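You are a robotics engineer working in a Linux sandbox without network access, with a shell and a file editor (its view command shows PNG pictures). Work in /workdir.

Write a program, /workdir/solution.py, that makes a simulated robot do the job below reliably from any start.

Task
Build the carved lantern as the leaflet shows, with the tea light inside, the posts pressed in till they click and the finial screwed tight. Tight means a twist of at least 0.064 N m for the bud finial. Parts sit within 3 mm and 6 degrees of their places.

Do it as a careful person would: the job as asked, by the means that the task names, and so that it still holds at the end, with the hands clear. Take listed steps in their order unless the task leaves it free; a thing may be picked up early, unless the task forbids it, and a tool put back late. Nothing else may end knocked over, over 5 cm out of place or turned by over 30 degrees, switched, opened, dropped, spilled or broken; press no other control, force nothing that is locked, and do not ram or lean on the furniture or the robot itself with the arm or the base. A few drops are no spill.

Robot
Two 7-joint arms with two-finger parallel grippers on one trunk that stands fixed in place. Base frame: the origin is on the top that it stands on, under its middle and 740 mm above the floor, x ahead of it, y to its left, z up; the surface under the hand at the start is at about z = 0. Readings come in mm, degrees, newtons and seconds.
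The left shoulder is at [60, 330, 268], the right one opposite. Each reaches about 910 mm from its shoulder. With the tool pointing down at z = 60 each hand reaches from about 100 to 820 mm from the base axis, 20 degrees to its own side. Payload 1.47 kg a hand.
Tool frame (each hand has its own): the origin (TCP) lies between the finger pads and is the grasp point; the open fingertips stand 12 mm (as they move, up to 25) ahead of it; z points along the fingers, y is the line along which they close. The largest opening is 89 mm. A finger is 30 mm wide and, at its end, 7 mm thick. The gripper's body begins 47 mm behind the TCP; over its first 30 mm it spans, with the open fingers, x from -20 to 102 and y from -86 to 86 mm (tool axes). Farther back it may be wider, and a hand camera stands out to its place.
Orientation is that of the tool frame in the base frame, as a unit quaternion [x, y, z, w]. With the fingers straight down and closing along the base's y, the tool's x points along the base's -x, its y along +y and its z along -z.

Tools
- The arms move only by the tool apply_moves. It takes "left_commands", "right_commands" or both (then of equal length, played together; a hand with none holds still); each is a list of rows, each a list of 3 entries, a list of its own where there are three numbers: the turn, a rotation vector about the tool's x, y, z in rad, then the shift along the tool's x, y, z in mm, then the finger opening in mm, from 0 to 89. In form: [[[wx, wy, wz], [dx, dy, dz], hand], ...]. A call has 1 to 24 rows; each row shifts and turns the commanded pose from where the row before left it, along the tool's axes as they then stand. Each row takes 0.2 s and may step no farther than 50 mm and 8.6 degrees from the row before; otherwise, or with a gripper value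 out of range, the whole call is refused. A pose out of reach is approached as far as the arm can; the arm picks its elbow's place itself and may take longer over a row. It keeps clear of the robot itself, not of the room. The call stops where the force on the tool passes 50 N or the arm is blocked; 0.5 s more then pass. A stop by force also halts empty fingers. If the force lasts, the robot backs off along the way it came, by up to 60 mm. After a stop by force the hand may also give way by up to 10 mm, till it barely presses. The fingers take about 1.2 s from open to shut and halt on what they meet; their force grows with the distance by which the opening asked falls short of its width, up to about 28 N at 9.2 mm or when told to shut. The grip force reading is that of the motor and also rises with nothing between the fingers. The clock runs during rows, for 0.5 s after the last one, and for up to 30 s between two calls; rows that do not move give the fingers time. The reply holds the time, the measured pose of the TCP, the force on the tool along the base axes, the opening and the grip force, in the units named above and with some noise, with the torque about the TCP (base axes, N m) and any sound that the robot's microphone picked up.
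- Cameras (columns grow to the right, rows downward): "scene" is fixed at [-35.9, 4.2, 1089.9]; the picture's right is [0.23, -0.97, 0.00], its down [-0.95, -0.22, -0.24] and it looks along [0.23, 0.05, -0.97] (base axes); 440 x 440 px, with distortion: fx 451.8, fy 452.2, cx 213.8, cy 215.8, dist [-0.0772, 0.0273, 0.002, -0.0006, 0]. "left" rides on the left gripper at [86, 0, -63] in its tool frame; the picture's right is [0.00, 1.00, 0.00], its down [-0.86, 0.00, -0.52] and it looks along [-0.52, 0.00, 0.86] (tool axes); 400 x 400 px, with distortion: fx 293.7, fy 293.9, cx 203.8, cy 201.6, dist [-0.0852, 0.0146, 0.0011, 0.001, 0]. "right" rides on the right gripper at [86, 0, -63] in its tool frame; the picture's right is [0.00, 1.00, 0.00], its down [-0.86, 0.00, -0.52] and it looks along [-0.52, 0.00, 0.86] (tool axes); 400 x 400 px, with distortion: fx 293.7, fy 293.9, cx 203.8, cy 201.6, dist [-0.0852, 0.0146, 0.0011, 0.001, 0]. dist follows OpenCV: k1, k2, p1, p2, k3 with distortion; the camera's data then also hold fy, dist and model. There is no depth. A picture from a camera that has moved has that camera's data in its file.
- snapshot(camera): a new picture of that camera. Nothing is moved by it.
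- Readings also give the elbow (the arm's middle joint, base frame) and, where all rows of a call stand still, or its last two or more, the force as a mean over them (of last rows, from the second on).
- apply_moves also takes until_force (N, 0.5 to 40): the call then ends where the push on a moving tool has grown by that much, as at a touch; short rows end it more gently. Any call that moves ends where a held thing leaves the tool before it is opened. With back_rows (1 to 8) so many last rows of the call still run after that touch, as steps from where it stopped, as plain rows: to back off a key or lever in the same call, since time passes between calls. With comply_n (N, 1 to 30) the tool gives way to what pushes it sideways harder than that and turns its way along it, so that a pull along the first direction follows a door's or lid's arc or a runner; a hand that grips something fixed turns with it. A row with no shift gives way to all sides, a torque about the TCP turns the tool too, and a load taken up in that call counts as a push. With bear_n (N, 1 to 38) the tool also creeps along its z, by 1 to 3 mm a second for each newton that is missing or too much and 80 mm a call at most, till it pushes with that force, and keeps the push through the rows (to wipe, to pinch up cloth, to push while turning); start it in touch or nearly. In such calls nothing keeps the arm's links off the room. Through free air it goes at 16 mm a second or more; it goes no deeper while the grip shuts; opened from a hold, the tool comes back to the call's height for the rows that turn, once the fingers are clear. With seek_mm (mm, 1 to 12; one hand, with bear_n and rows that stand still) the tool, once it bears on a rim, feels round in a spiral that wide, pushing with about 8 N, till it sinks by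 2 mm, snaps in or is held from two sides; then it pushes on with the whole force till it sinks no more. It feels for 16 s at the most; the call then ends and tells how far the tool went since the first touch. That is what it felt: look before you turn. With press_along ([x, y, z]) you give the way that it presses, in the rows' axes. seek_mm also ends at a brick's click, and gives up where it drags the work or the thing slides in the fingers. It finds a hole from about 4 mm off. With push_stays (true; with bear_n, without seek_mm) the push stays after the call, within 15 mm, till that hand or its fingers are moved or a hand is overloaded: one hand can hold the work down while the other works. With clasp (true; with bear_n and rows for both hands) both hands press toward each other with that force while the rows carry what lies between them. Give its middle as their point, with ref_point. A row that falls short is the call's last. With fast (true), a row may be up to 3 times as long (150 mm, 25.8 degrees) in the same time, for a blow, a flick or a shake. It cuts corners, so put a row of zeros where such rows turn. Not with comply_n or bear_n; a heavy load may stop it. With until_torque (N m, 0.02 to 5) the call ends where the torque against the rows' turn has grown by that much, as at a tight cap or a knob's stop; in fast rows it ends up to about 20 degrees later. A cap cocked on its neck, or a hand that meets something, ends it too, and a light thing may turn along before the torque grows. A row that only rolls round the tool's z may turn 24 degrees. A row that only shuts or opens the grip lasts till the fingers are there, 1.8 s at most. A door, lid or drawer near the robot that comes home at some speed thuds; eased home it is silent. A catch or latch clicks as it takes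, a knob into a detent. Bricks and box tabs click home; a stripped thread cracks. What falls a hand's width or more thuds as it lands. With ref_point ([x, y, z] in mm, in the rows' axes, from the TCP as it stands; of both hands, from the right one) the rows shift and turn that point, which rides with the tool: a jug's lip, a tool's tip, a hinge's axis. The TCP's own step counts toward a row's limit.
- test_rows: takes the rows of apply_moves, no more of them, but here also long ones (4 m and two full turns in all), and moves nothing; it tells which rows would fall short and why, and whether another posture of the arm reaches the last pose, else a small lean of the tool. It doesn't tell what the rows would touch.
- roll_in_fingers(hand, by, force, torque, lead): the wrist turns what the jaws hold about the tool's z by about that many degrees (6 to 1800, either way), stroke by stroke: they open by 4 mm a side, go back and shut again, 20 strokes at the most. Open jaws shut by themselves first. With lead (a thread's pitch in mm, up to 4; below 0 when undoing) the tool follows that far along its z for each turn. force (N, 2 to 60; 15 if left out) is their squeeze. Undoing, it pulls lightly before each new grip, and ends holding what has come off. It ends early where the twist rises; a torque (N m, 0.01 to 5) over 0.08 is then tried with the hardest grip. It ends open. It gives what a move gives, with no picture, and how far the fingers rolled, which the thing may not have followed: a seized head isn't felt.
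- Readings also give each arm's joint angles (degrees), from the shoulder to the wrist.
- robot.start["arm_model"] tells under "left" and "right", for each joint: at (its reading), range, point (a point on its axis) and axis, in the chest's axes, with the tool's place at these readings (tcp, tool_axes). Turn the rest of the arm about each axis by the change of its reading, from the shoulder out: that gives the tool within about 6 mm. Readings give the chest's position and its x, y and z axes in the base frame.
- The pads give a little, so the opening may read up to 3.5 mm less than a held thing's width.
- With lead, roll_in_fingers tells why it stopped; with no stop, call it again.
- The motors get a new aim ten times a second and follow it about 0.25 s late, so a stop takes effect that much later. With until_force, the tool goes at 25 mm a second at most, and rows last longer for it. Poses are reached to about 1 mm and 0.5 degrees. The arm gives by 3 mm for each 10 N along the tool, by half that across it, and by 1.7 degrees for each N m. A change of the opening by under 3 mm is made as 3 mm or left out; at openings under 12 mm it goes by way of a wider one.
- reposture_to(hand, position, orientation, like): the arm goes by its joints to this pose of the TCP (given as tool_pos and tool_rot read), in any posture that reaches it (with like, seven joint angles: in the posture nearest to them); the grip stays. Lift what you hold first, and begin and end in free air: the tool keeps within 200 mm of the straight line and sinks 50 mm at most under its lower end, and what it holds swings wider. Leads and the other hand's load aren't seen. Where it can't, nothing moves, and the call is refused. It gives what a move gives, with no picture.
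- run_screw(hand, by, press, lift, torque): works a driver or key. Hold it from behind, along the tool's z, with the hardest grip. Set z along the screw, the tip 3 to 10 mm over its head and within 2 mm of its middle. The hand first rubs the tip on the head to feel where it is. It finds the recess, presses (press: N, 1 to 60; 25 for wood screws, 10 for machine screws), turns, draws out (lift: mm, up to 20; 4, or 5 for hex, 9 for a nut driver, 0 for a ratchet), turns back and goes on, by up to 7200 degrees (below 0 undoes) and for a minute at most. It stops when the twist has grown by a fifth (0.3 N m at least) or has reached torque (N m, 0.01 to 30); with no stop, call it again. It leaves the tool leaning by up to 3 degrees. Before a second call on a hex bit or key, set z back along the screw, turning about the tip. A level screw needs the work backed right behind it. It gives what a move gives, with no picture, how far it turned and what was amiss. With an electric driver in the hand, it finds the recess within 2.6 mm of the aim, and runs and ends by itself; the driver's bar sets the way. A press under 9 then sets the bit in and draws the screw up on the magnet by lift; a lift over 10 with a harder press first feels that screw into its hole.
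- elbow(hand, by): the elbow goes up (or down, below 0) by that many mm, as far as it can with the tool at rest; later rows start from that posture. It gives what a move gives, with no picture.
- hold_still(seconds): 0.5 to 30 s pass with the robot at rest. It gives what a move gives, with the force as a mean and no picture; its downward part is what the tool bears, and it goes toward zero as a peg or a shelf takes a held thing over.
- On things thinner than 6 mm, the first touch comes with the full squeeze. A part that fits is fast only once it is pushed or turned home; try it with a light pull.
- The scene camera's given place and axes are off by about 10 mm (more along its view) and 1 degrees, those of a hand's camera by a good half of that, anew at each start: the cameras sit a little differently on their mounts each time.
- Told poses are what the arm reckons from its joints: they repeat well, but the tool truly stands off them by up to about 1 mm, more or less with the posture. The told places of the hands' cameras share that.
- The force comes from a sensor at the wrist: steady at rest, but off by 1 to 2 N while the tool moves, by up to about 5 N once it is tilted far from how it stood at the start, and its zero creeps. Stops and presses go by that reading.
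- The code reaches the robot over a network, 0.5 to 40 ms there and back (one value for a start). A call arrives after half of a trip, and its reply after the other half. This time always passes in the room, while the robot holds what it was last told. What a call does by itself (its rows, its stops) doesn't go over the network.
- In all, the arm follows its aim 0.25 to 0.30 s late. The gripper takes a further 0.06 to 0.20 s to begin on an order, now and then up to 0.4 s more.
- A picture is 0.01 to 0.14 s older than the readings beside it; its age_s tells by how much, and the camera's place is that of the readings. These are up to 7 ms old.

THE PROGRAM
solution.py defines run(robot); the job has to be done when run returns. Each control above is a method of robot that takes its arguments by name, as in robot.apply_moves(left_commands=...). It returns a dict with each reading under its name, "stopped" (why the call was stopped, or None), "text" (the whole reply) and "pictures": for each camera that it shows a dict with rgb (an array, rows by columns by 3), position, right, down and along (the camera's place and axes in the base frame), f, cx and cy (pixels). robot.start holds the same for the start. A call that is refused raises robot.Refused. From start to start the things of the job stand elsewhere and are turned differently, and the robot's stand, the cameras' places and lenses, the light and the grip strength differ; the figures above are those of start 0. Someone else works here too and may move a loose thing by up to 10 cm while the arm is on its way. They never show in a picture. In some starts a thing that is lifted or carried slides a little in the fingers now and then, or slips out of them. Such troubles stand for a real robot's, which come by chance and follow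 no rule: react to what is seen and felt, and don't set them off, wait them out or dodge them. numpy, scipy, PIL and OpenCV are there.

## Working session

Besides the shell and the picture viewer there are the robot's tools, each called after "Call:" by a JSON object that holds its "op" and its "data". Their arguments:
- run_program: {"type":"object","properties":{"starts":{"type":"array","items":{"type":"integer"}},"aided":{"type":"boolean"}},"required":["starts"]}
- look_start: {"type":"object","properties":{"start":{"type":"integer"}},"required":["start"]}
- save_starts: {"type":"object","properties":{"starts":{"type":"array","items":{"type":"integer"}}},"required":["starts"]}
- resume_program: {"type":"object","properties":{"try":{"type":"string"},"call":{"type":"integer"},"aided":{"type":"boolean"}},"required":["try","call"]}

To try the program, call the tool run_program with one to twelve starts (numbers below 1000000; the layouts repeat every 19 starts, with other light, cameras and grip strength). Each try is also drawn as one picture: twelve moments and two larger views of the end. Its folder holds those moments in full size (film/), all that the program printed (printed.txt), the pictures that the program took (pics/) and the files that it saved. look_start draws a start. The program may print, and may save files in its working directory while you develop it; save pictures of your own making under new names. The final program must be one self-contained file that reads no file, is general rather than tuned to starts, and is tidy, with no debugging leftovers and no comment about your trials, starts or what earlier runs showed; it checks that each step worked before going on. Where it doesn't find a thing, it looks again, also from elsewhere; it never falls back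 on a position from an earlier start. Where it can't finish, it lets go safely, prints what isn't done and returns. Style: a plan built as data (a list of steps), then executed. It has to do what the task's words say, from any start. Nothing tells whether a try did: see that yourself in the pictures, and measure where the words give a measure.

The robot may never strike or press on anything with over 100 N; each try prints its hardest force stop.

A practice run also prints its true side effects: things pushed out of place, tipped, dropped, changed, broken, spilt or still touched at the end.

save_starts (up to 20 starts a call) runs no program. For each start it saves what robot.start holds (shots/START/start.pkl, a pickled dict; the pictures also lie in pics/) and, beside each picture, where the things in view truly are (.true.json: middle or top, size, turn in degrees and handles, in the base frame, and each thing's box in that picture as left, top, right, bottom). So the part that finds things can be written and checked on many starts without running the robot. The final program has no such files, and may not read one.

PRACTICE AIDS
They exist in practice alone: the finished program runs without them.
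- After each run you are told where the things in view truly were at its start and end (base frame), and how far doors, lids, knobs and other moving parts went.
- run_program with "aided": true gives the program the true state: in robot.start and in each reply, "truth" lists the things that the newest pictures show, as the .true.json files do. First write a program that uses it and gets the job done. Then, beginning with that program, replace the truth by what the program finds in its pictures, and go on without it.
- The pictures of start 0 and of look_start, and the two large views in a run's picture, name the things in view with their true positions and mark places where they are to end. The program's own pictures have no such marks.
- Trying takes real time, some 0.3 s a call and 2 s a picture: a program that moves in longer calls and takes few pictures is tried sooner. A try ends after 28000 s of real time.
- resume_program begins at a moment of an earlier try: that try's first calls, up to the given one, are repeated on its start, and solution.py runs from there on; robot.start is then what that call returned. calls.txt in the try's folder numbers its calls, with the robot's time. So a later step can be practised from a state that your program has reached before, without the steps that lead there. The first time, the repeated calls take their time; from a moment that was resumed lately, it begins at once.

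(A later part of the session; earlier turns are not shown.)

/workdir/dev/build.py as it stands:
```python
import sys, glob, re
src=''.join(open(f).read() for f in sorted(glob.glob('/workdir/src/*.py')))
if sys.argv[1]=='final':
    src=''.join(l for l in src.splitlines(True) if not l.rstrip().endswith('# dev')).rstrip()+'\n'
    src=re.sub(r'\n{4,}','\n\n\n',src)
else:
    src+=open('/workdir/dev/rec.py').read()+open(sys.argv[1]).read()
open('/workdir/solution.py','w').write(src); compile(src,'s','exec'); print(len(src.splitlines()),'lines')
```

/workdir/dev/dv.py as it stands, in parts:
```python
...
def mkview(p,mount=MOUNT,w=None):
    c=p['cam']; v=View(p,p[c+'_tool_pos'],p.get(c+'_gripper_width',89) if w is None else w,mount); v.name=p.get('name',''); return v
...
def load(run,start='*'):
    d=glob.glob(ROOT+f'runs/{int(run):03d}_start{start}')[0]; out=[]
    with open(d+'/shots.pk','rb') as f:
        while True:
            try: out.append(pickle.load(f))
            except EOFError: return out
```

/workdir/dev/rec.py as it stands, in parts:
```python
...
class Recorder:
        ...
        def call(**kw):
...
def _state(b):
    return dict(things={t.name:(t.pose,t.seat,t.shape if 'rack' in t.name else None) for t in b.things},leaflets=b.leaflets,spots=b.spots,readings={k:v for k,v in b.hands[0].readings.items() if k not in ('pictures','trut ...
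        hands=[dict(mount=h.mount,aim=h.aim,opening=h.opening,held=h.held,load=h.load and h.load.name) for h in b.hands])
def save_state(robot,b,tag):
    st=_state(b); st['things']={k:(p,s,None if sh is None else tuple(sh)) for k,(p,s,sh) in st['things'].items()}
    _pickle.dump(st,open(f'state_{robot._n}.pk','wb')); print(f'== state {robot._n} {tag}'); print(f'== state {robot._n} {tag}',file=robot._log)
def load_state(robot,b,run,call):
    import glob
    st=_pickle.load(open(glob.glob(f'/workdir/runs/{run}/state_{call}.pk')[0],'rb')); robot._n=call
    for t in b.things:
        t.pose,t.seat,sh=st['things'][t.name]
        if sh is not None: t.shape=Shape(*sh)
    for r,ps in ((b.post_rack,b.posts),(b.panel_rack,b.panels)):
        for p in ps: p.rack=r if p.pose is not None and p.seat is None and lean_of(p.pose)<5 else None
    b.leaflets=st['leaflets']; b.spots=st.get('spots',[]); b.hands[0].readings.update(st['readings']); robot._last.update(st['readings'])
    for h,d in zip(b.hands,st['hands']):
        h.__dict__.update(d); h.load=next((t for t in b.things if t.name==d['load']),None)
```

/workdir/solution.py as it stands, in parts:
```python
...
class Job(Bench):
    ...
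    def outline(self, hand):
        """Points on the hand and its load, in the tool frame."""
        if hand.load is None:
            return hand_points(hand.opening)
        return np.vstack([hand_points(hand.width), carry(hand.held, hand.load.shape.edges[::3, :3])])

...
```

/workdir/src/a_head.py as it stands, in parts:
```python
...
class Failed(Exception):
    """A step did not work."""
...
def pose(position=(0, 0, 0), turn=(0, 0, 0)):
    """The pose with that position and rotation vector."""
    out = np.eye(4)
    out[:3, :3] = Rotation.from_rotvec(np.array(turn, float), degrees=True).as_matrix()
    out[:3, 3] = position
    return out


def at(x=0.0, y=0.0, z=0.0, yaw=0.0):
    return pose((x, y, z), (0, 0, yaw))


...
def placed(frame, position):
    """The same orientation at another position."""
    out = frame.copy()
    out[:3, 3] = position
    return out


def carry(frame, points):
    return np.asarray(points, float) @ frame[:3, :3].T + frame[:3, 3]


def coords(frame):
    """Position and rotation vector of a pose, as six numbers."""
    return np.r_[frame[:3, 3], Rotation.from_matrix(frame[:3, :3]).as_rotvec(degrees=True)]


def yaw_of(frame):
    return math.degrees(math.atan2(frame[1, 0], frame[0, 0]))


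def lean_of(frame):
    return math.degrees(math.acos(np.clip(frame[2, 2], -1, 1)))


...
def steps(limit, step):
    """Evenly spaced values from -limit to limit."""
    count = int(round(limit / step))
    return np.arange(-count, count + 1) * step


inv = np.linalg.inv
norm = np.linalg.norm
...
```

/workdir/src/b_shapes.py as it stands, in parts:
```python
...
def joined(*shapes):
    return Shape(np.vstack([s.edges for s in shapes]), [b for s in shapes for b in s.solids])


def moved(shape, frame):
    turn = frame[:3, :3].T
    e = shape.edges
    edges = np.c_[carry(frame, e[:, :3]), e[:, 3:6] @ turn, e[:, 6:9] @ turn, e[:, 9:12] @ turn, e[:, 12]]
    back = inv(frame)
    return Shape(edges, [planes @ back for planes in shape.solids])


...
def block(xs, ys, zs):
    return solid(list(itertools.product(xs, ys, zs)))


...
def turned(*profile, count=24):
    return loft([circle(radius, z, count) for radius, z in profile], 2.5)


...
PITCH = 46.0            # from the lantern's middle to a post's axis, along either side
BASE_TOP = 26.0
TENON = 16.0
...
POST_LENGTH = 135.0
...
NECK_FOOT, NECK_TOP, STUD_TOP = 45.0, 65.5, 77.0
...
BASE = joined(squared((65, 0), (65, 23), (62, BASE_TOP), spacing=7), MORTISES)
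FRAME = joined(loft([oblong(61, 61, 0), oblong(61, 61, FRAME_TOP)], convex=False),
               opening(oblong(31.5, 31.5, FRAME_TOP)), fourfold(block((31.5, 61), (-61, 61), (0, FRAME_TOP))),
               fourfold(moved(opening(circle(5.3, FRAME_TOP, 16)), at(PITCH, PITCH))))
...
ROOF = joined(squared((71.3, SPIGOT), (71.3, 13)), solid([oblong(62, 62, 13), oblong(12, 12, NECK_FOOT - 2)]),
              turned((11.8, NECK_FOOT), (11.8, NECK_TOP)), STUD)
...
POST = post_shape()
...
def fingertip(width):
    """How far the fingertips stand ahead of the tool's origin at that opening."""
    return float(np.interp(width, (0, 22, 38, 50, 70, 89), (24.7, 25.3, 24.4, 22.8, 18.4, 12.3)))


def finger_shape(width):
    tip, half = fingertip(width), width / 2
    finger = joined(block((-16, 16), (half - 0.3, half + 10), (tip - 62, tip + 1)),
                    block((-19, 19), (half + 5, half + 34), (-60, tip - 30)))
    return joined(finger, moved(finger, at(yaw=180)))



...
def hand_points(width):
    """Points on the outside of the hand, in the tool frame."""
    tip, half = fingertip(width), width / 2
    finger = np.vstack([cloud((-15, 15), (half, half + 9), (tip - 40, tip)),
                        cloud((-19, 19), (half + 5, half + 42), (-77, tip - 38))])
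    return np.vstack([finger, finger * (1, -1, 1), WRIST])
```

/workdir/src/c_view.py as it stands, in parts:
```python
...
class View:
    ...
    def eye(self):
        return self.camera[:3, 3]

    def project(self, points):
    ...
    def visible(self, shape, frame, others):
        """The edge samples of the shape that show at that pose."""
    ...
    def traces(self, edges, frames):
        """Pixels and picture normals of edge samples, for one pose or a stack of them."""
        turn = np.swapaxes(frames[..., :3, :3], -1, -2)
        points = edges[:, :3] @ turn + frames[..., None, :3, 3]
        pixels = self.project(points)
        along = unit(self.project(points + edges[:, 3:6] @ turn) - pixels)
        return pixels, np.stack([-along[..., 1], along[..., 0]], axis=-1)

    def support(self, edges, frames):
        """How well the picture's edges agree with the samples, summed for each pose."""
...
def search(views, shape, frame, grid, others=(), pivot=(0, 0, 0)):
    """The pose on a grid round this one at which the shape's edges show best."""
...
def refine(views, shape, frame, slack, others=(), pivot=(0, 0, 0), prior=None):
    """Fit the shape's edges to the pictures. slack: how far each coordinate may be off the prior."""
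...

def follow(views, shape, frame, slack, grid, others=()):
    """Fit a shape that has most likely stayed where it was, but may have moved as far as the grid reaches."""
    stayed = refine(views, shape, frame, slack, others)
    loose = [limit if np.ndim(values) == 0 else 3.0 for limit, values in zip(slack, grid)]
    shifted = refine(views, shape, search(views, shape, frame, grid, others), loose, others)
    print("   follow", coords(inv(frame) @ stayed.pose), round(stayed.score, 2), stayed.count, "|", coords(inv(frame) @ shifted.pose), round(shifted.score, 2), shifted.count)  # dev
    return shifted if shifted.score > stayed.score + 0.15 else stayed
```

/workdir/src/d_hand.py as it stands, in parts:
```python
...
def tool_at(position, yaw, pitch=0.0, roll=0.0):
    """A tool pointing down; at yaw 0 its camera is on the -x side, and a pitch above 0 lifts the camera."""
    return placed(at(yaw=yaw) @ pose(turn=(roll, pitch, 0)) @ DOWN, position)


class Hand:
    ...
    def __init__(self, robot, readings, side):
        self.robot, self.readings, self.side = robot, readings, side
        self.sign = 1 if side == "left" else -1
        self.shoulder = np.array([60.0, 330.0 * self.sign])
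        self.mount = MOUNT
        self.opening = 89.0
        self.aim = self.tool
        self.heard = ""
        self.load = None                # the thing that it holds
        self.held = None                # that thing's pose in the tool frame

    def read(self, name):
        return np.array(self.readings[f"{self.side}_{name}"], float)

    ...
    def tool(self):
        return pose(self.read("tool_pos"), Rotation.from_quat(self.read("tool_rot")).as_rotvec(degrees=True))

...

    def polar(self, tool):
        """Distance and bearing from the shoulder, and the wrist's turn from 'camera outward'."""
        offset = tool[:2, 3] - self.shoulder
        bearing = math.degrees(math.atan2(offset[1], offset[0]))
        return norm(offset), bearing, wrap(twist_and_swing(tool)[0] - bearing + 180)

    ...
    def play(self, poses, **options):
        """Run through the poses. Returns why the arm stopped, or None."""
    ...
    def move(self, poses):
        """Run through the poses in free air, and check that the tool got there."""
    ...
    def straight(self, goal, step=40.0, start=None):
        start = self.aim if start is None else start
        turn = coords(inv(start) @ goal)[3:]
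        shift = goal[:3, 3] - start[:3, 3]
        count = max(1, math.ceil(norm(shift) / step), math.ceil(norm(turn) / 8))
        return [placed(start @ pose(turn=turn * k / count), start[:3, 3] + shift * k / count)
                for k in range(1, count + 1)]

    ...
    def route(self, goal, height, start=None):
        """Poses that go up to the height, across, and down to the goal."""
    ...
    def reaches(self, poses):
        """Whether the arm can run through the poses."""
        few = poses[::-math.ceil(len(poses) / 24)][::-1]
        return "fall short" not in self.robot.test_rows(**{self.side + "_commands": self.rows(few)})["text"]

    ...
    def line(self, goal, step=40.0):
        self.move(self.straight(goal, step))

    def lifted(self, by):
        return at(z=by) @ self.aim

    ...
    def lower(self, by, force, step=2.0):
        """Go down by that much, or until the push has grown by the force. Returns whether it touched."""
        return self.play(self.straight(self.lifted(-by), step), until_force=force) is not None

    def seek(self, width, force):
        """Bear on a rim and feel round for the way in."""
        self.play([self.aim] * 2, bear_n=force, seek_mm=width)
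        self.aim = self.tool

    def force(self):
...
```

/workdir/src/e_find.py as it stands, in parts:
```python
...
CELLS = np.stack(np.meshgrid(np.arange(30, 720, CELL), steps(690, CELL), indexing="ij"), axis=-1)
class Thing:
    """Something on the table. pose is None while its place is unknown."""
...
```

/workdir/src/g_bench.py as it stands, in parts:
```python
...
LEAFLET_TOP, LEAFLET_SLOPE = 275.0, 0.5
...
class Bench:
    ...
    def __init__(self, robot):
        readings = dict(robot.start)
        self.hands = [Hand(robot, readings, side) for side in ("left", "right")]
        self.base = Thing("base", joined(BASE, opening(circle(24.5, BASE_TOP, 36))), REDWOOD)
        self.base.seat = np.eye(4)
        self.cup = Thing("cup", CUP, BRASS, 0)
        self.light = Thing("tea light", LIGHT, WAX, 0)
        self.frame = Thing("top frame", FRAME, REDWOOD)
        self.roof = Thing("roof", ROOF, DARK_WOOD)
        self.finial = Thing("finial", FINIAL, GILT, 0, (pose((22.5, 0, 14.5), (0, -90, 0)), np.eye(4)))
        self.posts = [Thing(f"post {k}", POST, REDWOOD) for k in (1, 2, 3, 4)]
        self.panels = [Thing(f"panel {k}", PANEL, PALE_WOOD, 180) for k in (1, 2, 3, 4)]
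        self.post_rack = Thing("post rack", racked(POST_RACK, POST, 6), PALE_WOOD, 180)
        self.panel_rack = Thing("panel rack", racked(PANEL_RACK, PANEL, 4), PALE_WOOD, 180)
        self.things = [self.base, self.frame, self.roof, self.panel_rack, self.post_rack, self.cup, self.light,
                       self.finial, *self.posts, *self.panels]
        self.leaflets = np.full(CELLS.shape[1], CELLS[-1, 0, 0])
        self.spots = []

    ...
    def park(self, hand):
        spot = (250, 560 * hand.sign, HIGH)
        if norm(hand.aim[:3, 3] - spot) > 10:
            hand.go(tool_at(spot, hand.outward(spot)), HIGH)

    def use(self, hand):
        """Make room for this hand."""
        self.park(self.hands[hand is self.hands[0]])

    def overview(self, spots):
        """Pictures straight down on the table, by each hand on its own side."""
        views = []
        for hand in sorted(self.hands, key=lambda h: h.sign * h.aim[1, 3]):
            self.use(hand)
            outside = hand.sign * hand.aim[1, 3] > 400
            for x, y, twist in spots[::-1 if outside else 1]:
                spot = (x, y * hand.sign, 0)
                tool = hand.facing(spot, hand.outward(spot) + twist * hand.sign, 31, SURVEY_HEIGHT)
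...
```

```bash
cd /workdir && ls runs runs/016_start26 runs/016_start26/* | head -80; cat runs/016_start26/printed.txt | cut -c1-400; tail -30 runs/016_start26/log.txt | cut -c1-420; cat dev/m3.py
```

```text
runs/016_start26/calls.txt
runs/016_start26/film.png
runs/016_start26/log.txt
runs/016_start26/printed.txt
runs/016_start26/shots.pk
runs/016_start26/solution.py
runs/016_start26/state_366.pk
runs/016_start26/state_370.pk

runs:
002_start1
003_start0
004_start0
005_start0
006_start0
007_start0
008_start0
009_start1
010_start0
010_start16
010_start22
011_start26
012_start26
013_start26
014_start26
015_start26
016_start26

runs/016_start26:
calls.txt
film
film.png
log.txt
pics
printed.txt
shots.pk
solution.py
state_366.pk
state_370.pk

runs/016_start26/film:
00_514s.png
01_514s.png
02_542s.png
03_542s.png
04_542s.png
05_542s.png
06_588s.png
07_588s.png
08_588s.png
09_588s.png
10_591s.png
11_591s.png

runs/016_start26/pics:
403_left.json
403_left.png
406_left.json
406_left.png
410_left.json
410_left.png
413_left.json
413_left.png
418_left.json
418_left.png
choose finial left 1.99 [381. -12.  27.] [361. -60.  14.]
sight finial   follow [ 0.06  0.24 -0.    0.    0.    0.  ] 0.26 18 | [-1.89  3.12  0.03  0.    0.    0.  ] 0.86 59
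sight finial   follow [ 0.06 -0.12 -0.01  0.    0.    0.  ] 0.77 59 | [ 0.07 -0.13 -0.01  0.    0.    0.  ] 0.74 57
load   follow [ 1.14 -0.08  0.59  0.02  0.15 -0.  ] 0.43 29 | [-1.32 -0.1   3.32  0.    2.35 -0.  ] 0.84 57
sight roof   follow [-0.57 -0.39  0.01  0.    0.    0.15] 0.47 80 | [-1.9   0.37 -0.02  0.    0.    1.31] 0.6 99
True [ 0.36 -0.35 10.57  0.01  0.1  -0.13]
== state 366 on stud
[ 0.36  0.55  7.68  0.37  0.04 -0.38] ['time: 588.4', 'heard: thud', 'fingers rolled: 180.0', 'strokes: 2', 'stopped: the grip shut on nothing'] ['stopped', 'text', 'time', 'chest position', 'chest axes', 'heard', 'fingers rolled', 'strokes', 'pictures'] the grip shut on nothing
== state 370 turned
353 test every row is in reach
354 t553.7 apply l [433.5 254.2  94.1] y-165.1 [-0.36 -0.07] F[-0.1, -0.6, 0.2] T[0.08, -0.03, -0.02] w55.1 g0.0 J7 27.7 el564  
355 snap left # 0
356 t554.5 apply l [431.5 257.2  85.9] y-165.1 [-0.23  0.03] F[-0.3, -0.4, 0.0] T[0.04, -0.05, 0.0] w55.1 g0.0 J7 27.1 el563  
357 t557.1 apply l [431.3 257.3  34.1] y-165.1 [-0.23  0.03] F[-0.3, 0.0, 0.2] T[-0.01, -0.05, -0.01] w55.1 g0.0 J7 24.2 el554 {'until_force': 5} 
358 snap left # 1
359 t558.5 apply l [431.2 257.   34.1] y-164.9 [ 0. -0.] F[0.1, -0.4, 0.5] T[0.03, -0.03, -0.02] w28.5 g28.2 J7 23.9 el554  
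360 t560.0 apply l [430.9 256.8  59.3] y-164.9 [ 0. -0.] F[-0.1, -0.3, -0.5] T[0.03, -0.02, -0.01] w28.5 g28.2 J7 25.6 el560  
361 t563.6 apply l [242.5  18.  270.3] y134.7 [0.06 0.15] F[0.1, -0.5, -0.1] T[0.03, 0.01, -0.04] w28.5 g27.7 J7 11.7 el558  
362 snap left # 2
363 t564.5 apply l [244.1  16.6 257.9] y134.7 [ 0.14 -2.42] F[-0.1, -0.2, -0.2] T[-0.01, -0.03, -0.01] w28.5 g28.1 J7 11.4 el561  
364 t566.5 apply l [243.9  17.1 254. ] y134.7 [ 0.1  -2.32] F[-0.3, 0.0, 0.7] T[0.02, -0.02, -0.01] w28.5 g27.9 J7 11.4 el561 {'until_force': 3} ['TOUCH']
365 snap left # 3
366 t567.3 apply l [243.9  17.  254. ] y134.7 [ 0.1  -2.32] F[-0.2, -0.3, 0.3] T[0.06, -0.02, -0.01] w28.5 g28.3 J7 11.4 el561  
== state 366 on stud
367 t588.4 roll_ l [243.3  17.4 251.1] y134.5 [ 0.13 -2.68] F[0.0, -0.2, 0.0] T[0.03, -0.01, -0.03] w0.0 g22.6 J7 9.5 el561 {'by': 270, 'lead': 2.0, 'torque': 0.1} ['heard: thud', 'fingers rolled: 180.0', 'strokes: 2', 'stopped: the grip shut on nothing']
368 t590.0 apply l [243.3  17.4 251. ] y134.5 [ 0.13 -2.68] F[-0.2, -0.2, -0.2] T[0.02, -0.03, -0.03] w39.9 g0.1 J7 9.5 el561  
369 snap left # 4
370 t590.8 apply l [243.3  17.4 251. ] y134.5 [ 0.13 -2.68] F[-0.1, -0.2, -0.1] T[0.01, -0.02, -0.02] w39.9 g0.1 J7 9.5 el561  
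== state 370 turned
from dv import *
run,start=sys.argv[1:3]; P=load(run,start)
idx=[int(a) for a in sys.argv[4:]] or range(len(P)); sc=float(sys.argv[3])
sheet([draw(mkview(P[i]),[],sc,label=f"#{i} {P[i]['cam']} {P[i]['name']}") for i in idx],int(1650/(400*sc)))
```

View /workdir/start0/pics/000_scene.png

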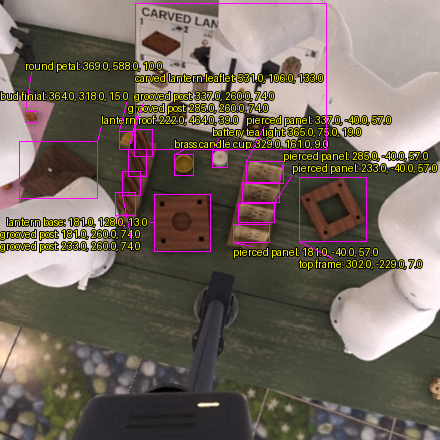

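```bash
cd /workdir/dev && python3 m3.py 16 26 1.35 && echo ok
```

```text
ok
```

View /workdir/out/a.png

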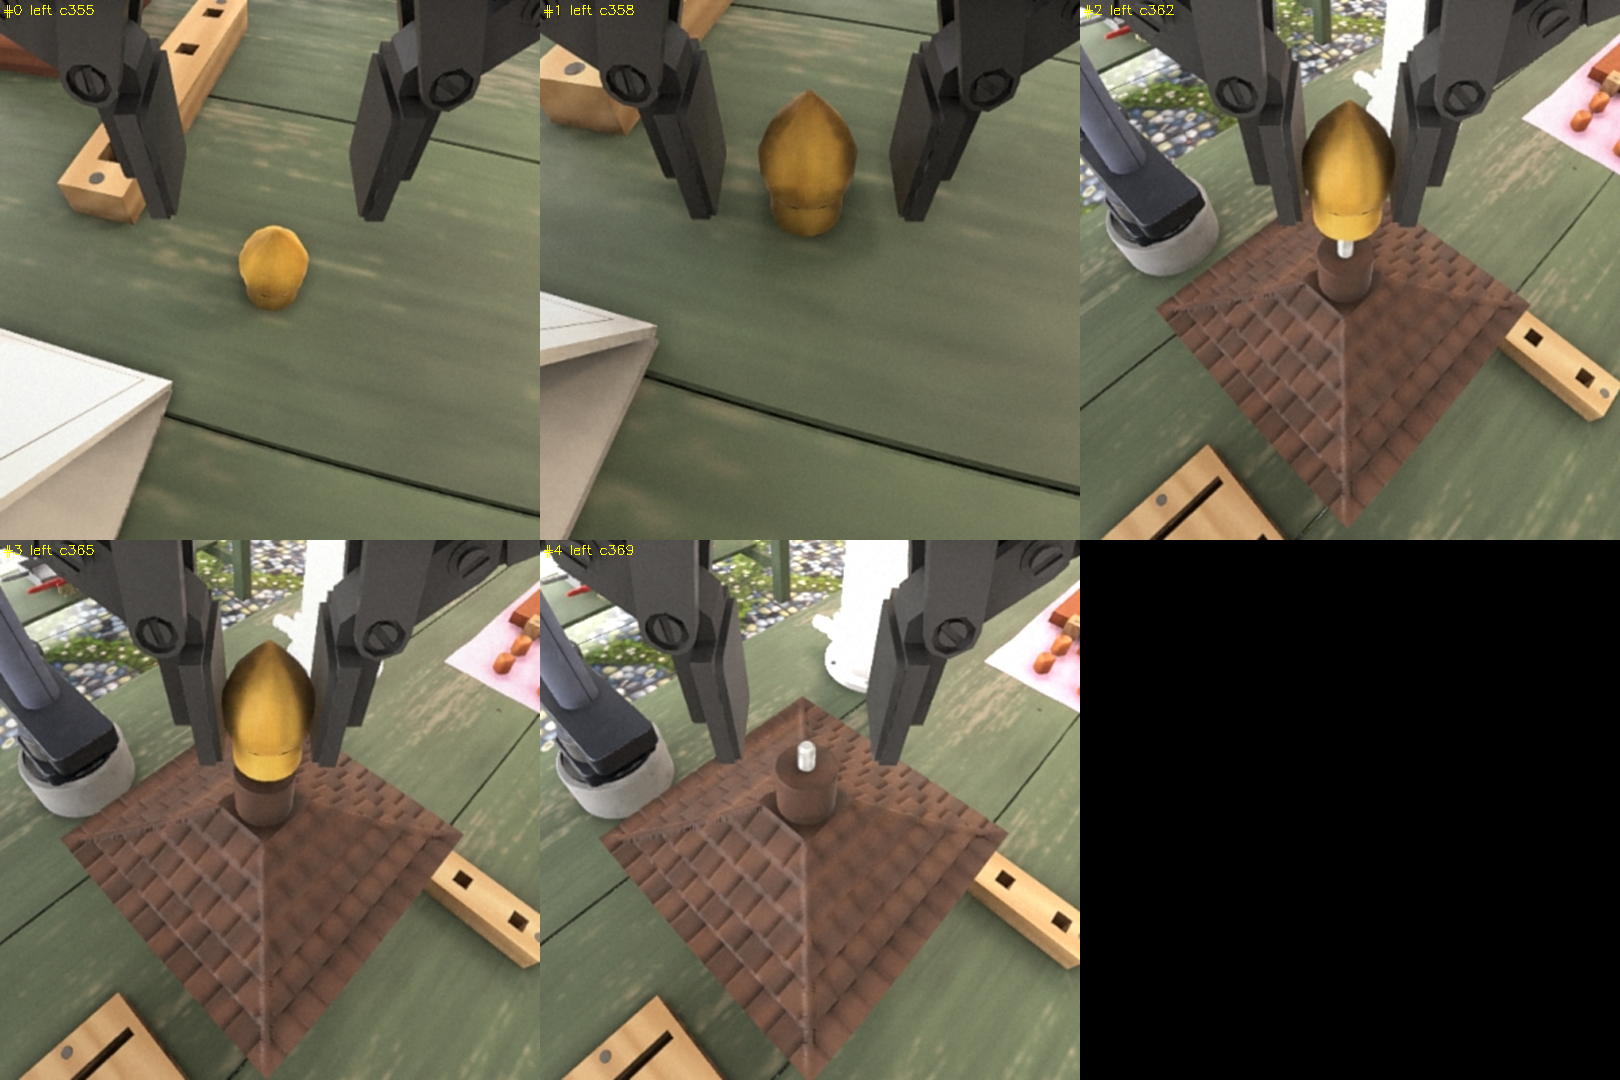

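```bash
cd /workdir && cp -r src bak/src_1700 && cat dev/shapefit.py && grep -n "offer\|seek\|down\|touch\|pressed" runs/013_start26/printed.txt | cut -c1-220 | head -70
```

```text
from dv import *
def shapefit(views,build,p0,T,slack,pivot=(0,0,0),others=(),rounds=3,step=0.4):
    p=np.array(p0,float)
    def cost(p,T):
        sh=build(*p); c=[]
        for v in views:
            e=v.visible(sh,T,others)
            if len(e): px,n=v.traces(e,T); g,k=v.nearest_edges(px,n,3); c.append(np.where(k>0.06,np.minimum(np.abs(g),1.5),1.0))
        return np.concatenate(c).mean()
    for r in range(rounds):
        T=refine(views,build(*p),T,slack,others,pivot).pose; best=cost(p,T)
        for i in range(len(p)):
            for s in (step,-step):
                while True:
                    q=p.copy(); q[i]+=s; c=cost(q,T)
                    if c<best-1e-4: p,best=q,c
                    else: break
        step*=0.7
    f=refine(views,build(*p),T,slack,others,pivot); print(p,round(best,3),coords(f.pose),round(f.score,2)); return build(*p),f.pose
if __name__=='__main__':
    P=load(11,26); V=[mkview(p,p['mount']) for p in P]
    fin=pose((450.87,239.05,14.5),(-30.37,-86.23,-30.37)); roof=at(276.88,315.54,0,49.07)
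    F=[v for v in V if 'finial' in v.name]
    sh,T=shapefit(F,lambda rn,a,b,c,d,e,L: joined(turned((rn,0),(rn,14)),turned((a,14),(b,19),(c,25),(d,32),(e,38),(0.5,L))),(12,12,14.5,14.5,11.5,7.5,45),fin,(3,3,3,5,5,0),(0,0,22),rounds=4)
    ims=[draw(v,[(sh,T)],crop=400) for v in F]
    F=[v for v in V if 'roof' in v.name]
    sh,T=shapefit(F,lambda h,z0,z1,rn,zf,zt,rs,zs: joined(squared((h,z0),(h,z1),(h-12,z1+4)),turned((rn,zf),(rn,zt)),turned((rs,zt),(rs,zs-1.5),(rs-1,zs),count=16)),(71,8,13,12,42,65,3,77),roof,(3,3,0,0,0,2),rounds=4)
    ims+=[draw(v,[(sh,T)],crop=400,gain=1.5) for v in F]
    ims+=[draw(v,[],1) for v in V if 'cup' in v.name]
    S=[(v,p) for v,p in zip(V,P) if 'side' in v.name]; big=[]
    for v,p in S:
        Lt=pose(p['left_tool_pos'],Rotation.from_quat(p['left_tool_rot']).as_rotvec(degrees=True)); w=p['left_gripper_width']
        im=cv2.resize(np.clip(v.rgb[:,:,::-1]*1.6,0,255).astype(np.uint8),(800,800),interpolation=cv2.INTER_CUBIC)
        for y in range(-100,101,20):
            for z in range(-180,41,20):
                q=v.project(carry(Lt,[(0,y,z)]))[0]*2+.5; cv2.circle(im,tuple(int(t) for t in q),3 if y==0 or z==0 else 1,(0,255,0),-1)
        big.append(im[::-1,::-1])
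    sheet(ims,4); sheet(big,2,'b')
8:offer (1.3, 0) [ 0.7   0.41 18.15  0.06  0.   -0.13] -> [ 0.91  0.31 14.65  0.06  0.   -0.13] True
9:seek [ 0.42 -0.79  0.75 -0.27  0.16 -0.13] time: 197.7
10:down [ 0.62 -0.69  0.75 -0.27  0.16  0.03] 
11:touch 147.60000000000002
12:pressed 146.20000000000002 [-0.3  0.5  0.9] heard: snap
21:offer (0, 1.3) [ 0.29  1.82 18.29  0.1  -0.08  0.22] -> [ 0.4   1.02 15.29 -0.06 -0.09  0.22] True
22:seek [-0.19  1.01  1.09 -0.06  0.08 -0.43] time: 231.8
23:down [ 0.36  1.17  0.99  0.02 -0.   -0.43] 
24:touch 147.60000000000002
25:pressed 146.5 [-0.9  1.4  2.1] heard: snap
34:offer (-1, -1) [-0.45 -0.63 17.82  0.05 -0.13 -0.05] -> [ 0.09 -0.18 13.92  0.13 -0.21 -0.05] True
35:seek [-0.62 -0.62  1.02  0.37  0.52 -1.18] time: 281.2
36:down [ 0.22 -0.97  1.02  0.12  0.27 -0.21] 
37:touch 147.9
38:pressed 146.60000000000002 [-1.   1.4  1.5] heard: snap
47:offer (-1.5, 0.7) [-1.63  0.46 18.39 -0.11 -0.02  0.29] -> [-1.13  0.38  5.89 -0.11 -0.02 -0.16] False
48:down [-0.83  0.38  0.99 -0.11 -0.02 -0.16] 
49:touch 147.60000000000002
50:pressed 146.4 [0.2 0.5 0.8] heard: snap
59:offer (1.4, 0) [  0.85   0.1  112.13   0.1    0.09  -0.25] -> [ 0.45 -0.3  99.63  0.1   0.21 -0.25] False
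60:down [ 0.52  0.29  2.14 -0.24  0.09 -0.14] 
69:offer (-1.4, 0) [ -0.59   0.14 111.07  -0.02  -0.11   0.  ] -> [ -0.38  -0.05 100.97  -0.02  -0.27   0.  ] False
70:down [-0.47  1.82  1.86 -0.18 -0.27  0.  ] 
79:offer (1.4, 0) [  0.86   0.38 111.94  -0.03   0.09   0.05] -> [ 0.84  0.28 99.64 -0.03  0.2  -0.07] False
80:down [ 1.08  0.16  1.24 -0.03  0.09  0.05] 
89:offer (-1.4, 0) [ -1.82   0.52 112.14   0.18   0.09   0.18] -> [-1.11  0.44 99.24  0.18 -0.07  0.02] False
90:down [-1.18  0.19  1.93  0.01  0.09  0.1 ] 
99:offer (0, 0) [-0.23 -0.33 12.06 -0.11  0.03  0.25] -> [ 0.05 -0.09  1.56 -0.23  0.03  0.02] False
100:down [ 0.03 -0.03 -1.15 -0.11  0.26  0.02] 
109:offer (0, 0) [0.35 0.12 8.92 0.06 0.02 0.03] -> [ 0.35 -0.08  5.02  0.06  0.02  0.03] True
110:seek [-0.61  1.01 -0.98  0.22  0.06  0.03] time: 496.6
111:down [-0.58  0.69 -1.08  0.12  0.12  0.19] 
```

```bash
cd /workdir/dev && cat > t4.py <<'EOF'
from dv import *
import copy
P=load(16,26); v0=mkview(P[2])
b=joined(BASE,*[moved(POST,at(yaw=90*k)@at(46,46,10)) for k in range(4)],moved(FRAME,at(z=134)))
for gy in (0,45):
  for h in (32,70,120):
    out=[]
    for so in range(-20,130,15):
        g=tool_at((0,0,72),gy); T=at(z=140.5+h)@g@at(-so)
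        v=copy.copy(v0); v.tool=T; v.fingers=moved(finger_shape(24),T).solids
        load_=moved(ROOF,T@inv(g)).solids
        e=v.visible(b,np.eye(4),load_); top=e[e[:,2]>130]
        if len(top):
            px,n=v.traces(top,np.eye(4)); J=np.column_stack([((v.project(carry(q,top[:,:3]))-px)*n).sum(1)/0.01 for q in (at(.01),at(0,.01),at(yaw=.01))])
            sd=np.sqrt(np.diag(inv(J.T@J+1e-3*np.eye(3))))
        else: sd=np.array([9,9,9])
        out.append(f"{so}:{len(top)}/{sd.max():.2f}")
    print(gy,h,' '.join(out))
EOF
python3 t4.py
```

```text
0 32 -20:0/9.00 -5:0/9.00 10:40/0.33 25:38/0.22 40:69/0.14 55:36/0.23 70:36/31.62 85:36/31.62 100:38/31.62 115:40/0.22
0 70 -20:0/9.00 -5:0/9.00 10:42/0.31 25:52/0.21 40:77/0.17 55:50/0.23 70:46/31.62 85:46/31.62 100:43/31.62 115:57/0.20
0 120 -20:0/9.00 -5:0/9.00 10:52/0.30 25:56/0.25 40:113/0.15 55:62/0.26 70:56/31.62 85:58/31.62 100:54/0.38 115:66/0.23
45 32 -20:0/9.00 -5:0/9.00 10:0/9.00 25:52/0.13 40:56/0.12 55:72/0.09 70:100/0.08 85:86/0.08 100:58/0.12 115:20/0.55
45 70 -20:0/9.00 -5:0/9.00 10:0/9.00 25:0/9.00 40:50/0.16 55:70/0.11 70:68/0.10 85:86/0.09 100:43/0.13 115:22/0.58
45 120 -20:0/9.00 -5:0/9.00 10:0/9.00 25:0/9.00 40:46/0.22 55:60/0.14 70:64/0.13 85:86/0.11 100:52/0.15 115:20/0.81
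```

```bash
cd /workdir && python3 - <<'EOF'
import re
p='src/c_view.py'; s=open(p).read()
old=s[s.index("\n\n\ndef follow"):]
new='''

def follow(views, shape, frame, slack, grid, others=()):
    """Fit a shape that has most likely stayed where it was, but may have moved as far as the grid reaches."""
    stayed = refine(views, shape, frame, slack, others)
    loose = [limit if np.ndim(values) == 0 else 3.0 for limit, values in zip(slack, grid)]
    shifted = refine(views, shape, search(views, shape, frame, grid, others), loose, others)
    margin = min(0.15, 0.03 + 0.03 * norm(coords(inv(stayed.pose) @ shifted.pose)))
    print("   follow", coords(inv(frame) @ stayed.pose), round(stayed.score, 2), stayed.count, "|", coords(inv(frame) @ shifted.pose), round(shifted.score, 2), shifted.count, "SHIFT" * bool(shifted.score > stayed.score + margin))  # dev
    return shifted if shifted.score > stayed.score + margin else stayed
'''
open(p,'w').write(s.replace(old,new))
EOF
cat > src/h_job.py <<'EOF'


# ---------------------------------------------------------------- handling the parts

class Moved(Failed):
    """A thing is not where it was last seen."""

    def __init__(self, thing):
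        super().__init__(f"the {thing.name} is not where it was")
        self.thing = thing


# pose: the tool in the thing's frame; opening: of the fingers before they shut; width: of what they then hold;
# back: how far behind the grip the hand pauses for a look.
Grip = namedtuple("Grip", "pose opening width back")

# seats: the poses that the part may take on its support; entry: how far above its seat it can first meet a rim;
# inside: the height under which it is past that rim; force: with which it is lowered home;
# standoff: how far the hand stands back to look past the part.
Fitting = namedtuple("Fitting", "grips seats entry inside force standoff")

POLE = block((-90, 75), (-55, 55), (0, 1200))
COLUMNS = [moved(turned((58, 0), (58, 330), count=12), at(60, y)) for y in (330, -330)]
FIXTURES = joined(POLE, *COLUMNS).solids

# Sideways offsets with which a part is offered to its place, one for each attempt.
OFFERS = ((0, 0), (0, 0), (0.8, 0), (0, 0.8), (-0.8, 0), (0, -0.8), (1.5, 1.5), (-1.5, -1.5), (1.5, -1.5), (-1.5, 1.5))


class Handling(Bench):
    """Reaching for things, taking them and putting them somewhere."""

    # ------------------------------------------------------------ room and reach

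    def room(self, points, solids):
        """The least distance from the points to the solids, the robot's stand and the leaflets."""
        foot = np.interp(points[:, 1], CELLS[0, :, 1], self.leaflets)
        gaps = [np.maximum(0.9 * (foot + LEAFLET_SLOPE * points[:, 2] - points[:, 0]), points[:, 2] - LEAFLET_TOP)]
        gaps += [(points @ planes[:, :3].T + planes[:, 3]).max(axis=1) for planes in solids + FIXTURES]
        return min(gap.min() for gap in gaps)

    def strain(self, hand, tool, opening, solids):
        """How awkward it is to come down to this pose of the tool; infinite where that can't be done."""
        radius, _, twist = hand.polar(tool @ at(z=-247))
        if abs(twist) > 150 or radius > 720:
            return math.inf
        points = carry(tool, hand_points(opening))
        shifts = (0, 0, 0), (0, 0, 30), (0, 0, 90), -55 * tool[:3, 2]
        room = self.room(np.vstack([points + shift for shift in shifts]), solids)
        if room < 3:
            return math.inf
        return (twist / 120) ** 4 + (radius / 520) ** 4 + (170 / radius) ** 4 + (max(0.0, 20 - room) / 8) ** 2

    def choose(self, thing, grips, goals):
        """The hand, grip and goal with which the thing is carried most easily."""
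        solids, options = self.solids(thing), []
        holder = self.holder(thing)
        for hand in [holder] if holder else self.hands:
            picks = [(0.0, hand.hold)] if holder else [
                (self.strain(hand, thing.pose @ grip.pose, grip.opening, solids), grip) for grip in grips]
            for cost, grip in sorted(picks, key=lambda pick: pick[0])[:6]:
                for goal in goals if cost < math.inf else ():
                    total = cost + self.strain(hand, goal @ grip.pose, grip.width + 16, solids)
                    options.append((total + 0.3 * (hand is not self.busy), hand, grip, goal))
        for cost, hand, grip, goal in sorted(options, key=lambda option: option[0])[:24]:
            if cost < math.inf:
                self.use(hand)
                start, end = hand.aim if holder else thing.pose @ grip.pose, goal @ grip.pose
                if hand.reaches(hand.route(start, 200) + hand.route(end, end[2, 3] + 60, start)):
                    print("choose", thing.name, hand.side, round(cost, 2), np.round(hand.polar(start)), np.round(hand.polar(end)))  # dev
                    return hand, grip, goal
        raise Failed(f"there is no way to carry the {thing.name}")

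    def travel(self, hand, goal):
        """Take the hand to the goal, over everything that is on the table."""
        points, solids = hand.outline(), self.solids()
        tallest = max(carry(t.pose, t.shape.edges[:, :3])[:, 2].max() for t in self.things if t.pose is not None)
        hang = -min((points @ tool[2, :3]).min() for tool in (hand.aim, goal))
        for height in tallest + hang + np.array([25, 70, 130]):
            poses = hand.route(goal, height)
            if all(self.room(carry(tool, points), solids) > 10 for tool in poses if tool[2, 3] > height - 1):
                break
        hand.move(poses)

    # ------------------------------------------------------------ looking

    def cover(self, hand, view, *but):
        """The solids that may hide something in the view."""
        load = moved(hand.load.shape, view.tool @ hand.held).solids if hand.load else []
        return self.solids(*but) + load

    def sight(self, hand, view, things, reach):
        """Fit things that stand together to the view and correct their poses. Returns how far off they were."""
        lead = things[0]
        spot = at(*carry(lead.pose, lead.shape.edges[:, :3]).mean(axis=0)[:2])
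        shape = joined(*[moved(thing.shape, inv(spot) @ thing.pose) for thing in things])
        turns = lead.symmetry or lean_of(lead.pose) > 30
        grid = (steps(reach, 1.5), steps(reach, 1.5), 0, 0, 0, steps(reach, 1.5) if turns else 0)
        print("sight", lead.name, end="")  # dev
        fit = follow([view], shape, spot, (0.8, 0.8, 0.3, 0, 0, 0.5 * bool(turns)), grid,
                     self.cover(hand, view, *things))
        if fit.score < 0.33 or fit.count < 15:
            raise Moved(lead)
        for thing in things:
            thing.pose = fit.pose @ inv(spot) @ thing.pose
        return norm(fit.pose[:2, 3] - spot[:2, 3]) + 0.3 * abs(yaw_of(fit.pose))

    def sight_load(self, hand, view):
        """Fit the held thing to the view: it may have slid and tipped between the fingers."""
        tips = bool(hand.load.symmetry)
        print("load", end="")  # dev
        fit = follow([view], moved(hand.load.shape, hand.held), view.tool,
                     np.array([0.5, 0.3, 0.4, 0.2 * tips, 0.3 * tips, 0.3 * tips]),
                     (steps(5, 1), 0, steps(9, 1), 0, steps(6, 1) if tips else 0, 0))
        hand.held = inv(view.tool) @ fit.pose @ hand.held

    def rise(self, hand, thing):
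        """How far above its pose the thing shows; infinite if it doesn't show there."""
        view = hand.look()
        print("rise", thing.name, end="")  # dev
        fit = follow([view], thing.shape, thing.pose, (0.6, 0.6, 1, 0, 0, 0.5 * bool(thing.symmetry)),
                     (0, 0, np.arange(-2.0, 25), 0, 0, 0), self.cover(hand, view, thing))
        return fit.pose[2, 3] - thing.pose[2, 3] if fit.score > 0.33 else math.inf

    # ------------------------------------------------------------ taking and placing

    def take(self, hand, thing, grip):
        """Pick the thing up."""
        company = [thing.rack, thing] if thing.rack else [thing]
        hand.opening = grip.opening
        self.travel(hand, thing.pose @ grip.pose @ at(z=-grip.back))
        if self.sight(hand, hand.look(), company, 6) > 6:
            raise Moved(thing)
        goal = thing.pose @ grip.pose
        hand.line(goal @ at(z=8 - grip.back))
        try:
            if hand.play(hand.straight(goal, 8), until_force=5) or self.sight(hand, hand.look(), company, 6) > 3:
                raise Moved(thing)
            hand.grip(0)
            if abs(hand.width - grip.width) > 4:
                hand.grip(grip.opening)
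                raise Moved(thing)
        except Moved:
            hand.line(goal @ at(z=-grip.back))
            raise
        before = inv(hand.tool) @ thing.pose
        if not thing.rack:
            self.spots.append(thing.pose[:2, 3])
        hand.load, hand.hold, hand.held = thing, grip, at(y=-(before @ grip.pose)[1, 3]) @ before
        thing.pose = thing.rack = None
        hand.heard = ""
        hand.line(hand.lifted(25), 8)

    def offer(self, hand, support, seat, fitting):
        """Lower the held part into its seat on the support, the first of some things that stand together."""
        def tool_for(height, offset=(0, 0), standoff=0.0):
            return support[0].pose @ seat @ at(*offset, height) @ inv(hand.held) @ at(-standoff)

        def height():
            print("  at", coords(inv(support[0].pose @ seat) @ hand.tool @ hand.held))  # dev
            return (inv(support[0].pose @ seat) @ hand.tool @ hand.held)[2, 3]

        def look(reach):
            view = hand.look()
            self.sight_load(hand, view)
            self.sight(hand, view, support, reach)

        clear = fitting.entry + 25
        self.travel(hand, tool_for(clear, standoff=fitting.standoff))
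        look(9)
        for number, offset in enumerate(OFFERS):
            if number or not fitting.standoff:
                hand.line(tool_for(clear if fitting.standoff else fitting.entry + 6), 12)
                hand.line(hand.aim @ at(-fitting.standoff), 25)
                look(3)
            if fitting.standoff:
                hand.line(tool_for(clear), 25)
            hand.line(tool_for(fitting.entry + 4, offset), 12)
            print("offer", offset)  # dev
            if not hand.play(hand.straight(tool_for(fitting.inside - 3, offset), 1.0), until_force=3):
                break
            if height() > fitting.inside:
                hand.bear(5)
            if height() > fitting.inside:
                hand.bear(5, seek_mm=2)
            if height() < fitting.inside:
                break
            hand.line(hand.lifted(4))
        else:
            raise Failed(f"the {hand.load.name} does not go into its place")
        hand.lower(height() + 4, fitting.force, 3.0)
        return height()

    def let_go(self, hand, opening):
        hand.load.pose, hand.load = hand.tool @ hand.held, None
        hand.grip(opening)

    def set_down(self, hand, goal):
        """Set the held thing down on the table."""
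        thing = hand.load
        self.travel(hand, at(z=20) @ goal @ inv(hand.held))
        self.sight_load(hand, hand.look())
        hand.line(at(z=5) @ goal @ inv(hand.held))
        hand.lower(10, 2, 1.0)
        print("set down", coords(inv(goal) @ hand.tool @ hand.held))  # dev
        self.let_go(hand, hand.hold.opening)
        thing.pose = placed(goal, (*thing.pose[:2, 3], goal[2, 3]))
        hand.line(hand.aim @ at(z=-50), 10)

    def free_spots(self, thing, count):
        """The best places to set a small thing down: in the open, away from the lantern and near where it lies."""
        solids = self.solids(thing)

        def merit(spot):
            room = min(self.room(np.array([(*spot, z)]), solids) for z in (5.0, 60.0, 120.0))
            lantern = norm(spot - self.base.pose[:2, 3])
            return min(room, 110) + min(lantern - 240, 0) - 0.1 * norm(spot - thing.pose[:2, 3]) - 1000 * (room < 45)

        chosen = []
        for spot in sorted(self.spots, key=merit, reverse=True):
            if len(chosen) < count and merit(spot) > -500 and all(norm(spot - other) > 70 for other in chosen):
                chosen.append(spot)
        return chosen
EOF
cat > src/i_job.py <<'EOF'


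# ---------------------------------------------------------------- the job

def turns(step, start=0):
    return [at(yaw=yaw) for yaw in range(start, 360, step)]


def from_above(z, yaws, opening, width, back):
    return [Grip(yaw @ tool_at((0, 0, z), 0), opening, width, back) for yaw in yaws]


def all_round(*seats):
    return [side @ seat for side in turns(90) for seat in seats]


CUP_FITTING = Fitting(from_above(31, turns(15), 75, 47, 55), [at(z=20) @ t for t in turns(30)], 6, 2.5, 4, 0)
LIGHT_FITTING = Fitting(from_above(36, turns(15), 65, 38, 60), [at(z=30) @ t for t in turns(30)], 8, 2.5, 4, 0)
POST_FITTING = Fitting(from_above(106, turns(90), 42, 22, 65),
                       all_round(*[at(PITCH, PITCH, BASE_TOP - TENON) @ t for t in turns(90)]), 16, 10, 6, 0)
PANEL_FITTING = Fitting(from_above(108, turns(180, 90), 26, 6, 45),
                        all_round(*[at(PITCH, 0, BASE_TOP) @ t for t in turns(180)]), 109, 103, 5, 0)
FRAME_FITTING = Fitting([Grip(grip, 58, 29.5, 60) for grip in all_round(*[tool_at((0, 46.25, 28), a) for a in (0, 180)])],
                        all_round(at(z=134)), 11, 4.5, 8, 60)
ROOF_FITTING = Fitting(from_above(72, turns(90, 45), 55, 23.5, 60), all_round(at(z=140.5)), 7.5, 2.5, 8, 70)
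FINIAL_FITTING = Fitting(from_above(34, turns(15), 55, 29, 60), [at(z=NECK_TOP) @ t for t in turns(30)], 12, 8.3, 3, 0)


class Job(Handling):
    """The steps of building the lantern."""

    def bring(self, thing, fitting, support):
        """Take the part and lower it into a free seat. Returns the hand, the seat and the height left above it."""
        taken = [other.pose[:3, 3] for other in self.lantern()]
        goals = [support[0].pose @ seat for seat in fitting.seats]
        goals = [goal for goal in goals if all(norm(goal[:3, 3] - place) > 3 for place in taken)]
        hand, grip, goal = self.choose(thing, fitting.grips, goals)
        seat = inv(support[0].pose) @ goal
        if hand.load is None:
            self.take(hand, thing, grip)
        return hand, seat, self.offer(hand, support, seat, fitting)

    def fit(self, thing, fitting):
        """Put a part in its place on the lantern."""
        hand, seat, _ = self.bring(thing, fitting, self.lantern())
        self.let_go(hand, hand.hold.width + 16)
        thing.seat, thing.pose = seat, self.base.pose @ seat
        hand.line(hand.lifted(hand.hold.back), 15)
        print("RISE", thing.name, self.rise(hand, thing))  # dev

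    def push(self, thing, top, force):
        """Press down on a fitted part with the shut fingertips. Returns how far it then stands above its seat."""
        hand, tip = self.busy, fingertip(0)
        hand.grip(0)
        hand.line(placed(hand.aim, carry(thing.pose, (0, 0, top + tip + 10))))
        hand.lower(16, 3)
        print("touch", hand.tool[2, 3] - tip - top - thing.pose[2, 3])  # dev
        hand.lower(16, force, 1.0)
        left = hand.tool[2, 3] - tip - top - thing.pose[2, 3]
        print("pressed", left, hand.read("ft_force"), hand.heard)  # dev
        hand.line(hand.lifted(25), 8)
        return left

    def click(self, post):
        """Press a post home."""
        for force in (26, 32, 38):
            self.push(post, POST_LENGTH, force)
            if "snap" in self.busy.heard or "click" in self.busy.heard:
                return
        raise Failed(f"{post.name} did not click")

    def stand_finial(self):
        """Stand the lying finial up on a free spot; or, where it lies badly for that, lay it down better first."""
        finial = self.finial
        while lean_of(finial.pose) > 45:
            bulb = carry(finial.pose, (0, 0, 22))
            tip = math.degrees(math.atan2(finial.pose[1, 2], finial.pose[0, 2]))

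            def across(yaw, pitch):
                slant = math.radians(abs(pitch))
                overlap = min(11.0, (13 - 15 * math.sin(slant)) / math.cos(slant))
                return Grip(inv(finial.pose) @ tool_at(bulb, yaw, pitch) @ at(z=overlap - fingertip(29)), 52, 29, 55)

            slanted = across(tip + 180, -30)
            places = [at(*spot) @ turn for spot in self.free_spots(finial, 6) for turn in turns(30)]
            try:
                hand, grip, goal = self.choose(finial, [slanted], places)
            except Failed:
                solids = self.solids(finial)
                goals = [place @ inv(at(*bulb[:2], 0, tip)) @ finial.pose for place in places]
                goals.sort(key=lambda goal: min(self.strain(hand, goal @ slanted.pose, slanted.opening, solids)
                                                for hand in self.hands))
                grips = [across(tip + flip, pitch) for flip in (0, 180) for pitch in (0, -15, 15, 30)]
                hand, grip, goal = self.choose(finial, grips, goals[:12])
            self.take(hand, finial, grip)
            self.set_down(hand, goal)
EOF
python3 - <<'EOF'
p='/workdir/src/d_hand.py'; s=open(p).read()
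s=s.replace('''        self.held = None                # that thing's pose in the tool frame
''','''        self.hold = None                # the grip by which it took that thing
        self.held = None                # that thing's pose in the tool frame
''')
s=s.replace('''    def seek(self, width, force):
        """Bear on a rim and feel round for the way in."""
        self.play([self.aim] * 2, bear_n=force, seek_mm=width)
        self.aim = self.tool
''','''    def bear(self, force, **options):
        """Creep along the fingers until they push with that force."""
        self.play([self.aim] * 4, bear_n=force, **options)
        self.aim = self.tool if options else self.aim @ at(z=coords(inv(self.aim) @ self.tool)[2])
''')
s=s.replace('''    def polar(self, tool):''','''    def outline(self):
        """Points on the hand and its load, in the tool frame."""
        if self.load is None:
            return hand_points(self.opening)
        return np.vstack([hand_points(self.width), carry(self.held, self.load.shape.edges[::3, :3])])

    def polar(self, tool):''')
open(p,'w').write(s)
p='/workdir/src/g_bench.py'; s=open(p).read()
s=s.replace('''        self.base = Thing("base"''','''        self.busy = min(self.hands, key=lambda hand: hand.sign * hand.aim[1, 3])
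        self.base = Thing("base"''')
s=s.replace('''        self.park(self.hands[hand is self.hands[0]])
''','''        self.park(self.hands[hand is self.hands[0]])
        self.busy = hand

    def holder(self, thing):
        return next((hand for hand in self.hands if hand.load is thing), None)

    def lantern(self):
        """The parts that are put together so far, beginning with the base."""
        return [thing for thing in self.things if thing.seat is not None]
''')
open(p,'w').write(s)
p='/workdir/dev/rec.py'; s=open(p).read()
s=s.replace("held=h.held,","held=h.held,hold=h.hold and tuple(h.hold),").replace("h.load=next(","h.hold=Grip(*d['hold']) if d.get('hold') else None; h.load=next(")
s=s.replace("return dict(things=","return dict(busy=b.hands.index(b.busy),things=").replace("    for h,d in zip(b.hands","    b.busy=b.hands[st.get('busy',0)]\n    for h,d in zip(b.hands")
open(p,'w').write(s)
EOF
cat > dev/x5.py <<'EOF'
def run(robot):
    robot=Recorder(robot); b=Job(robot); L,R=b.hands; robot.hands={'left':L,'right':R}
    load_state(robot,b,'015_start26',352); f=b.finial; b.roof.pose=b.roof.pose@at(z=140.5-b.roof.pose[2,3])
    def mark(h,tag): h.heard=''; save_state(robot,b,tag)
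    h,seat,left=b.bring(f,FINIAL_FITTING,[b.roof]); print('left',left)
    err=lambda: coords(inv(b.roof.pose@seat)@h.tool@h.held)
    h.look(); h.play([h.aim]); mark(h,'on stud')
    if left>8.3: return
    f.pose=b.roof.pose@seat; h.load=None
    for k in range(8):
        r=h.call('roll_in_fingers',hand=h.side,by=360,lead=1.5,torque=0.1); h.aim=h.tool
        print(err(),[l for l in r['text'].splitlines() if not l.startswith(('left','right','chest','truth'))],r['stopped'])
        h.opening=40; h.play([h.aim]); print(b.rise(h,f))
        if r['stopped']: break
    h.play([h.aim]); mark(h,'turned')
EOF
python3 dev/build.py dev/x5.py
```

```text
1263 lines
```

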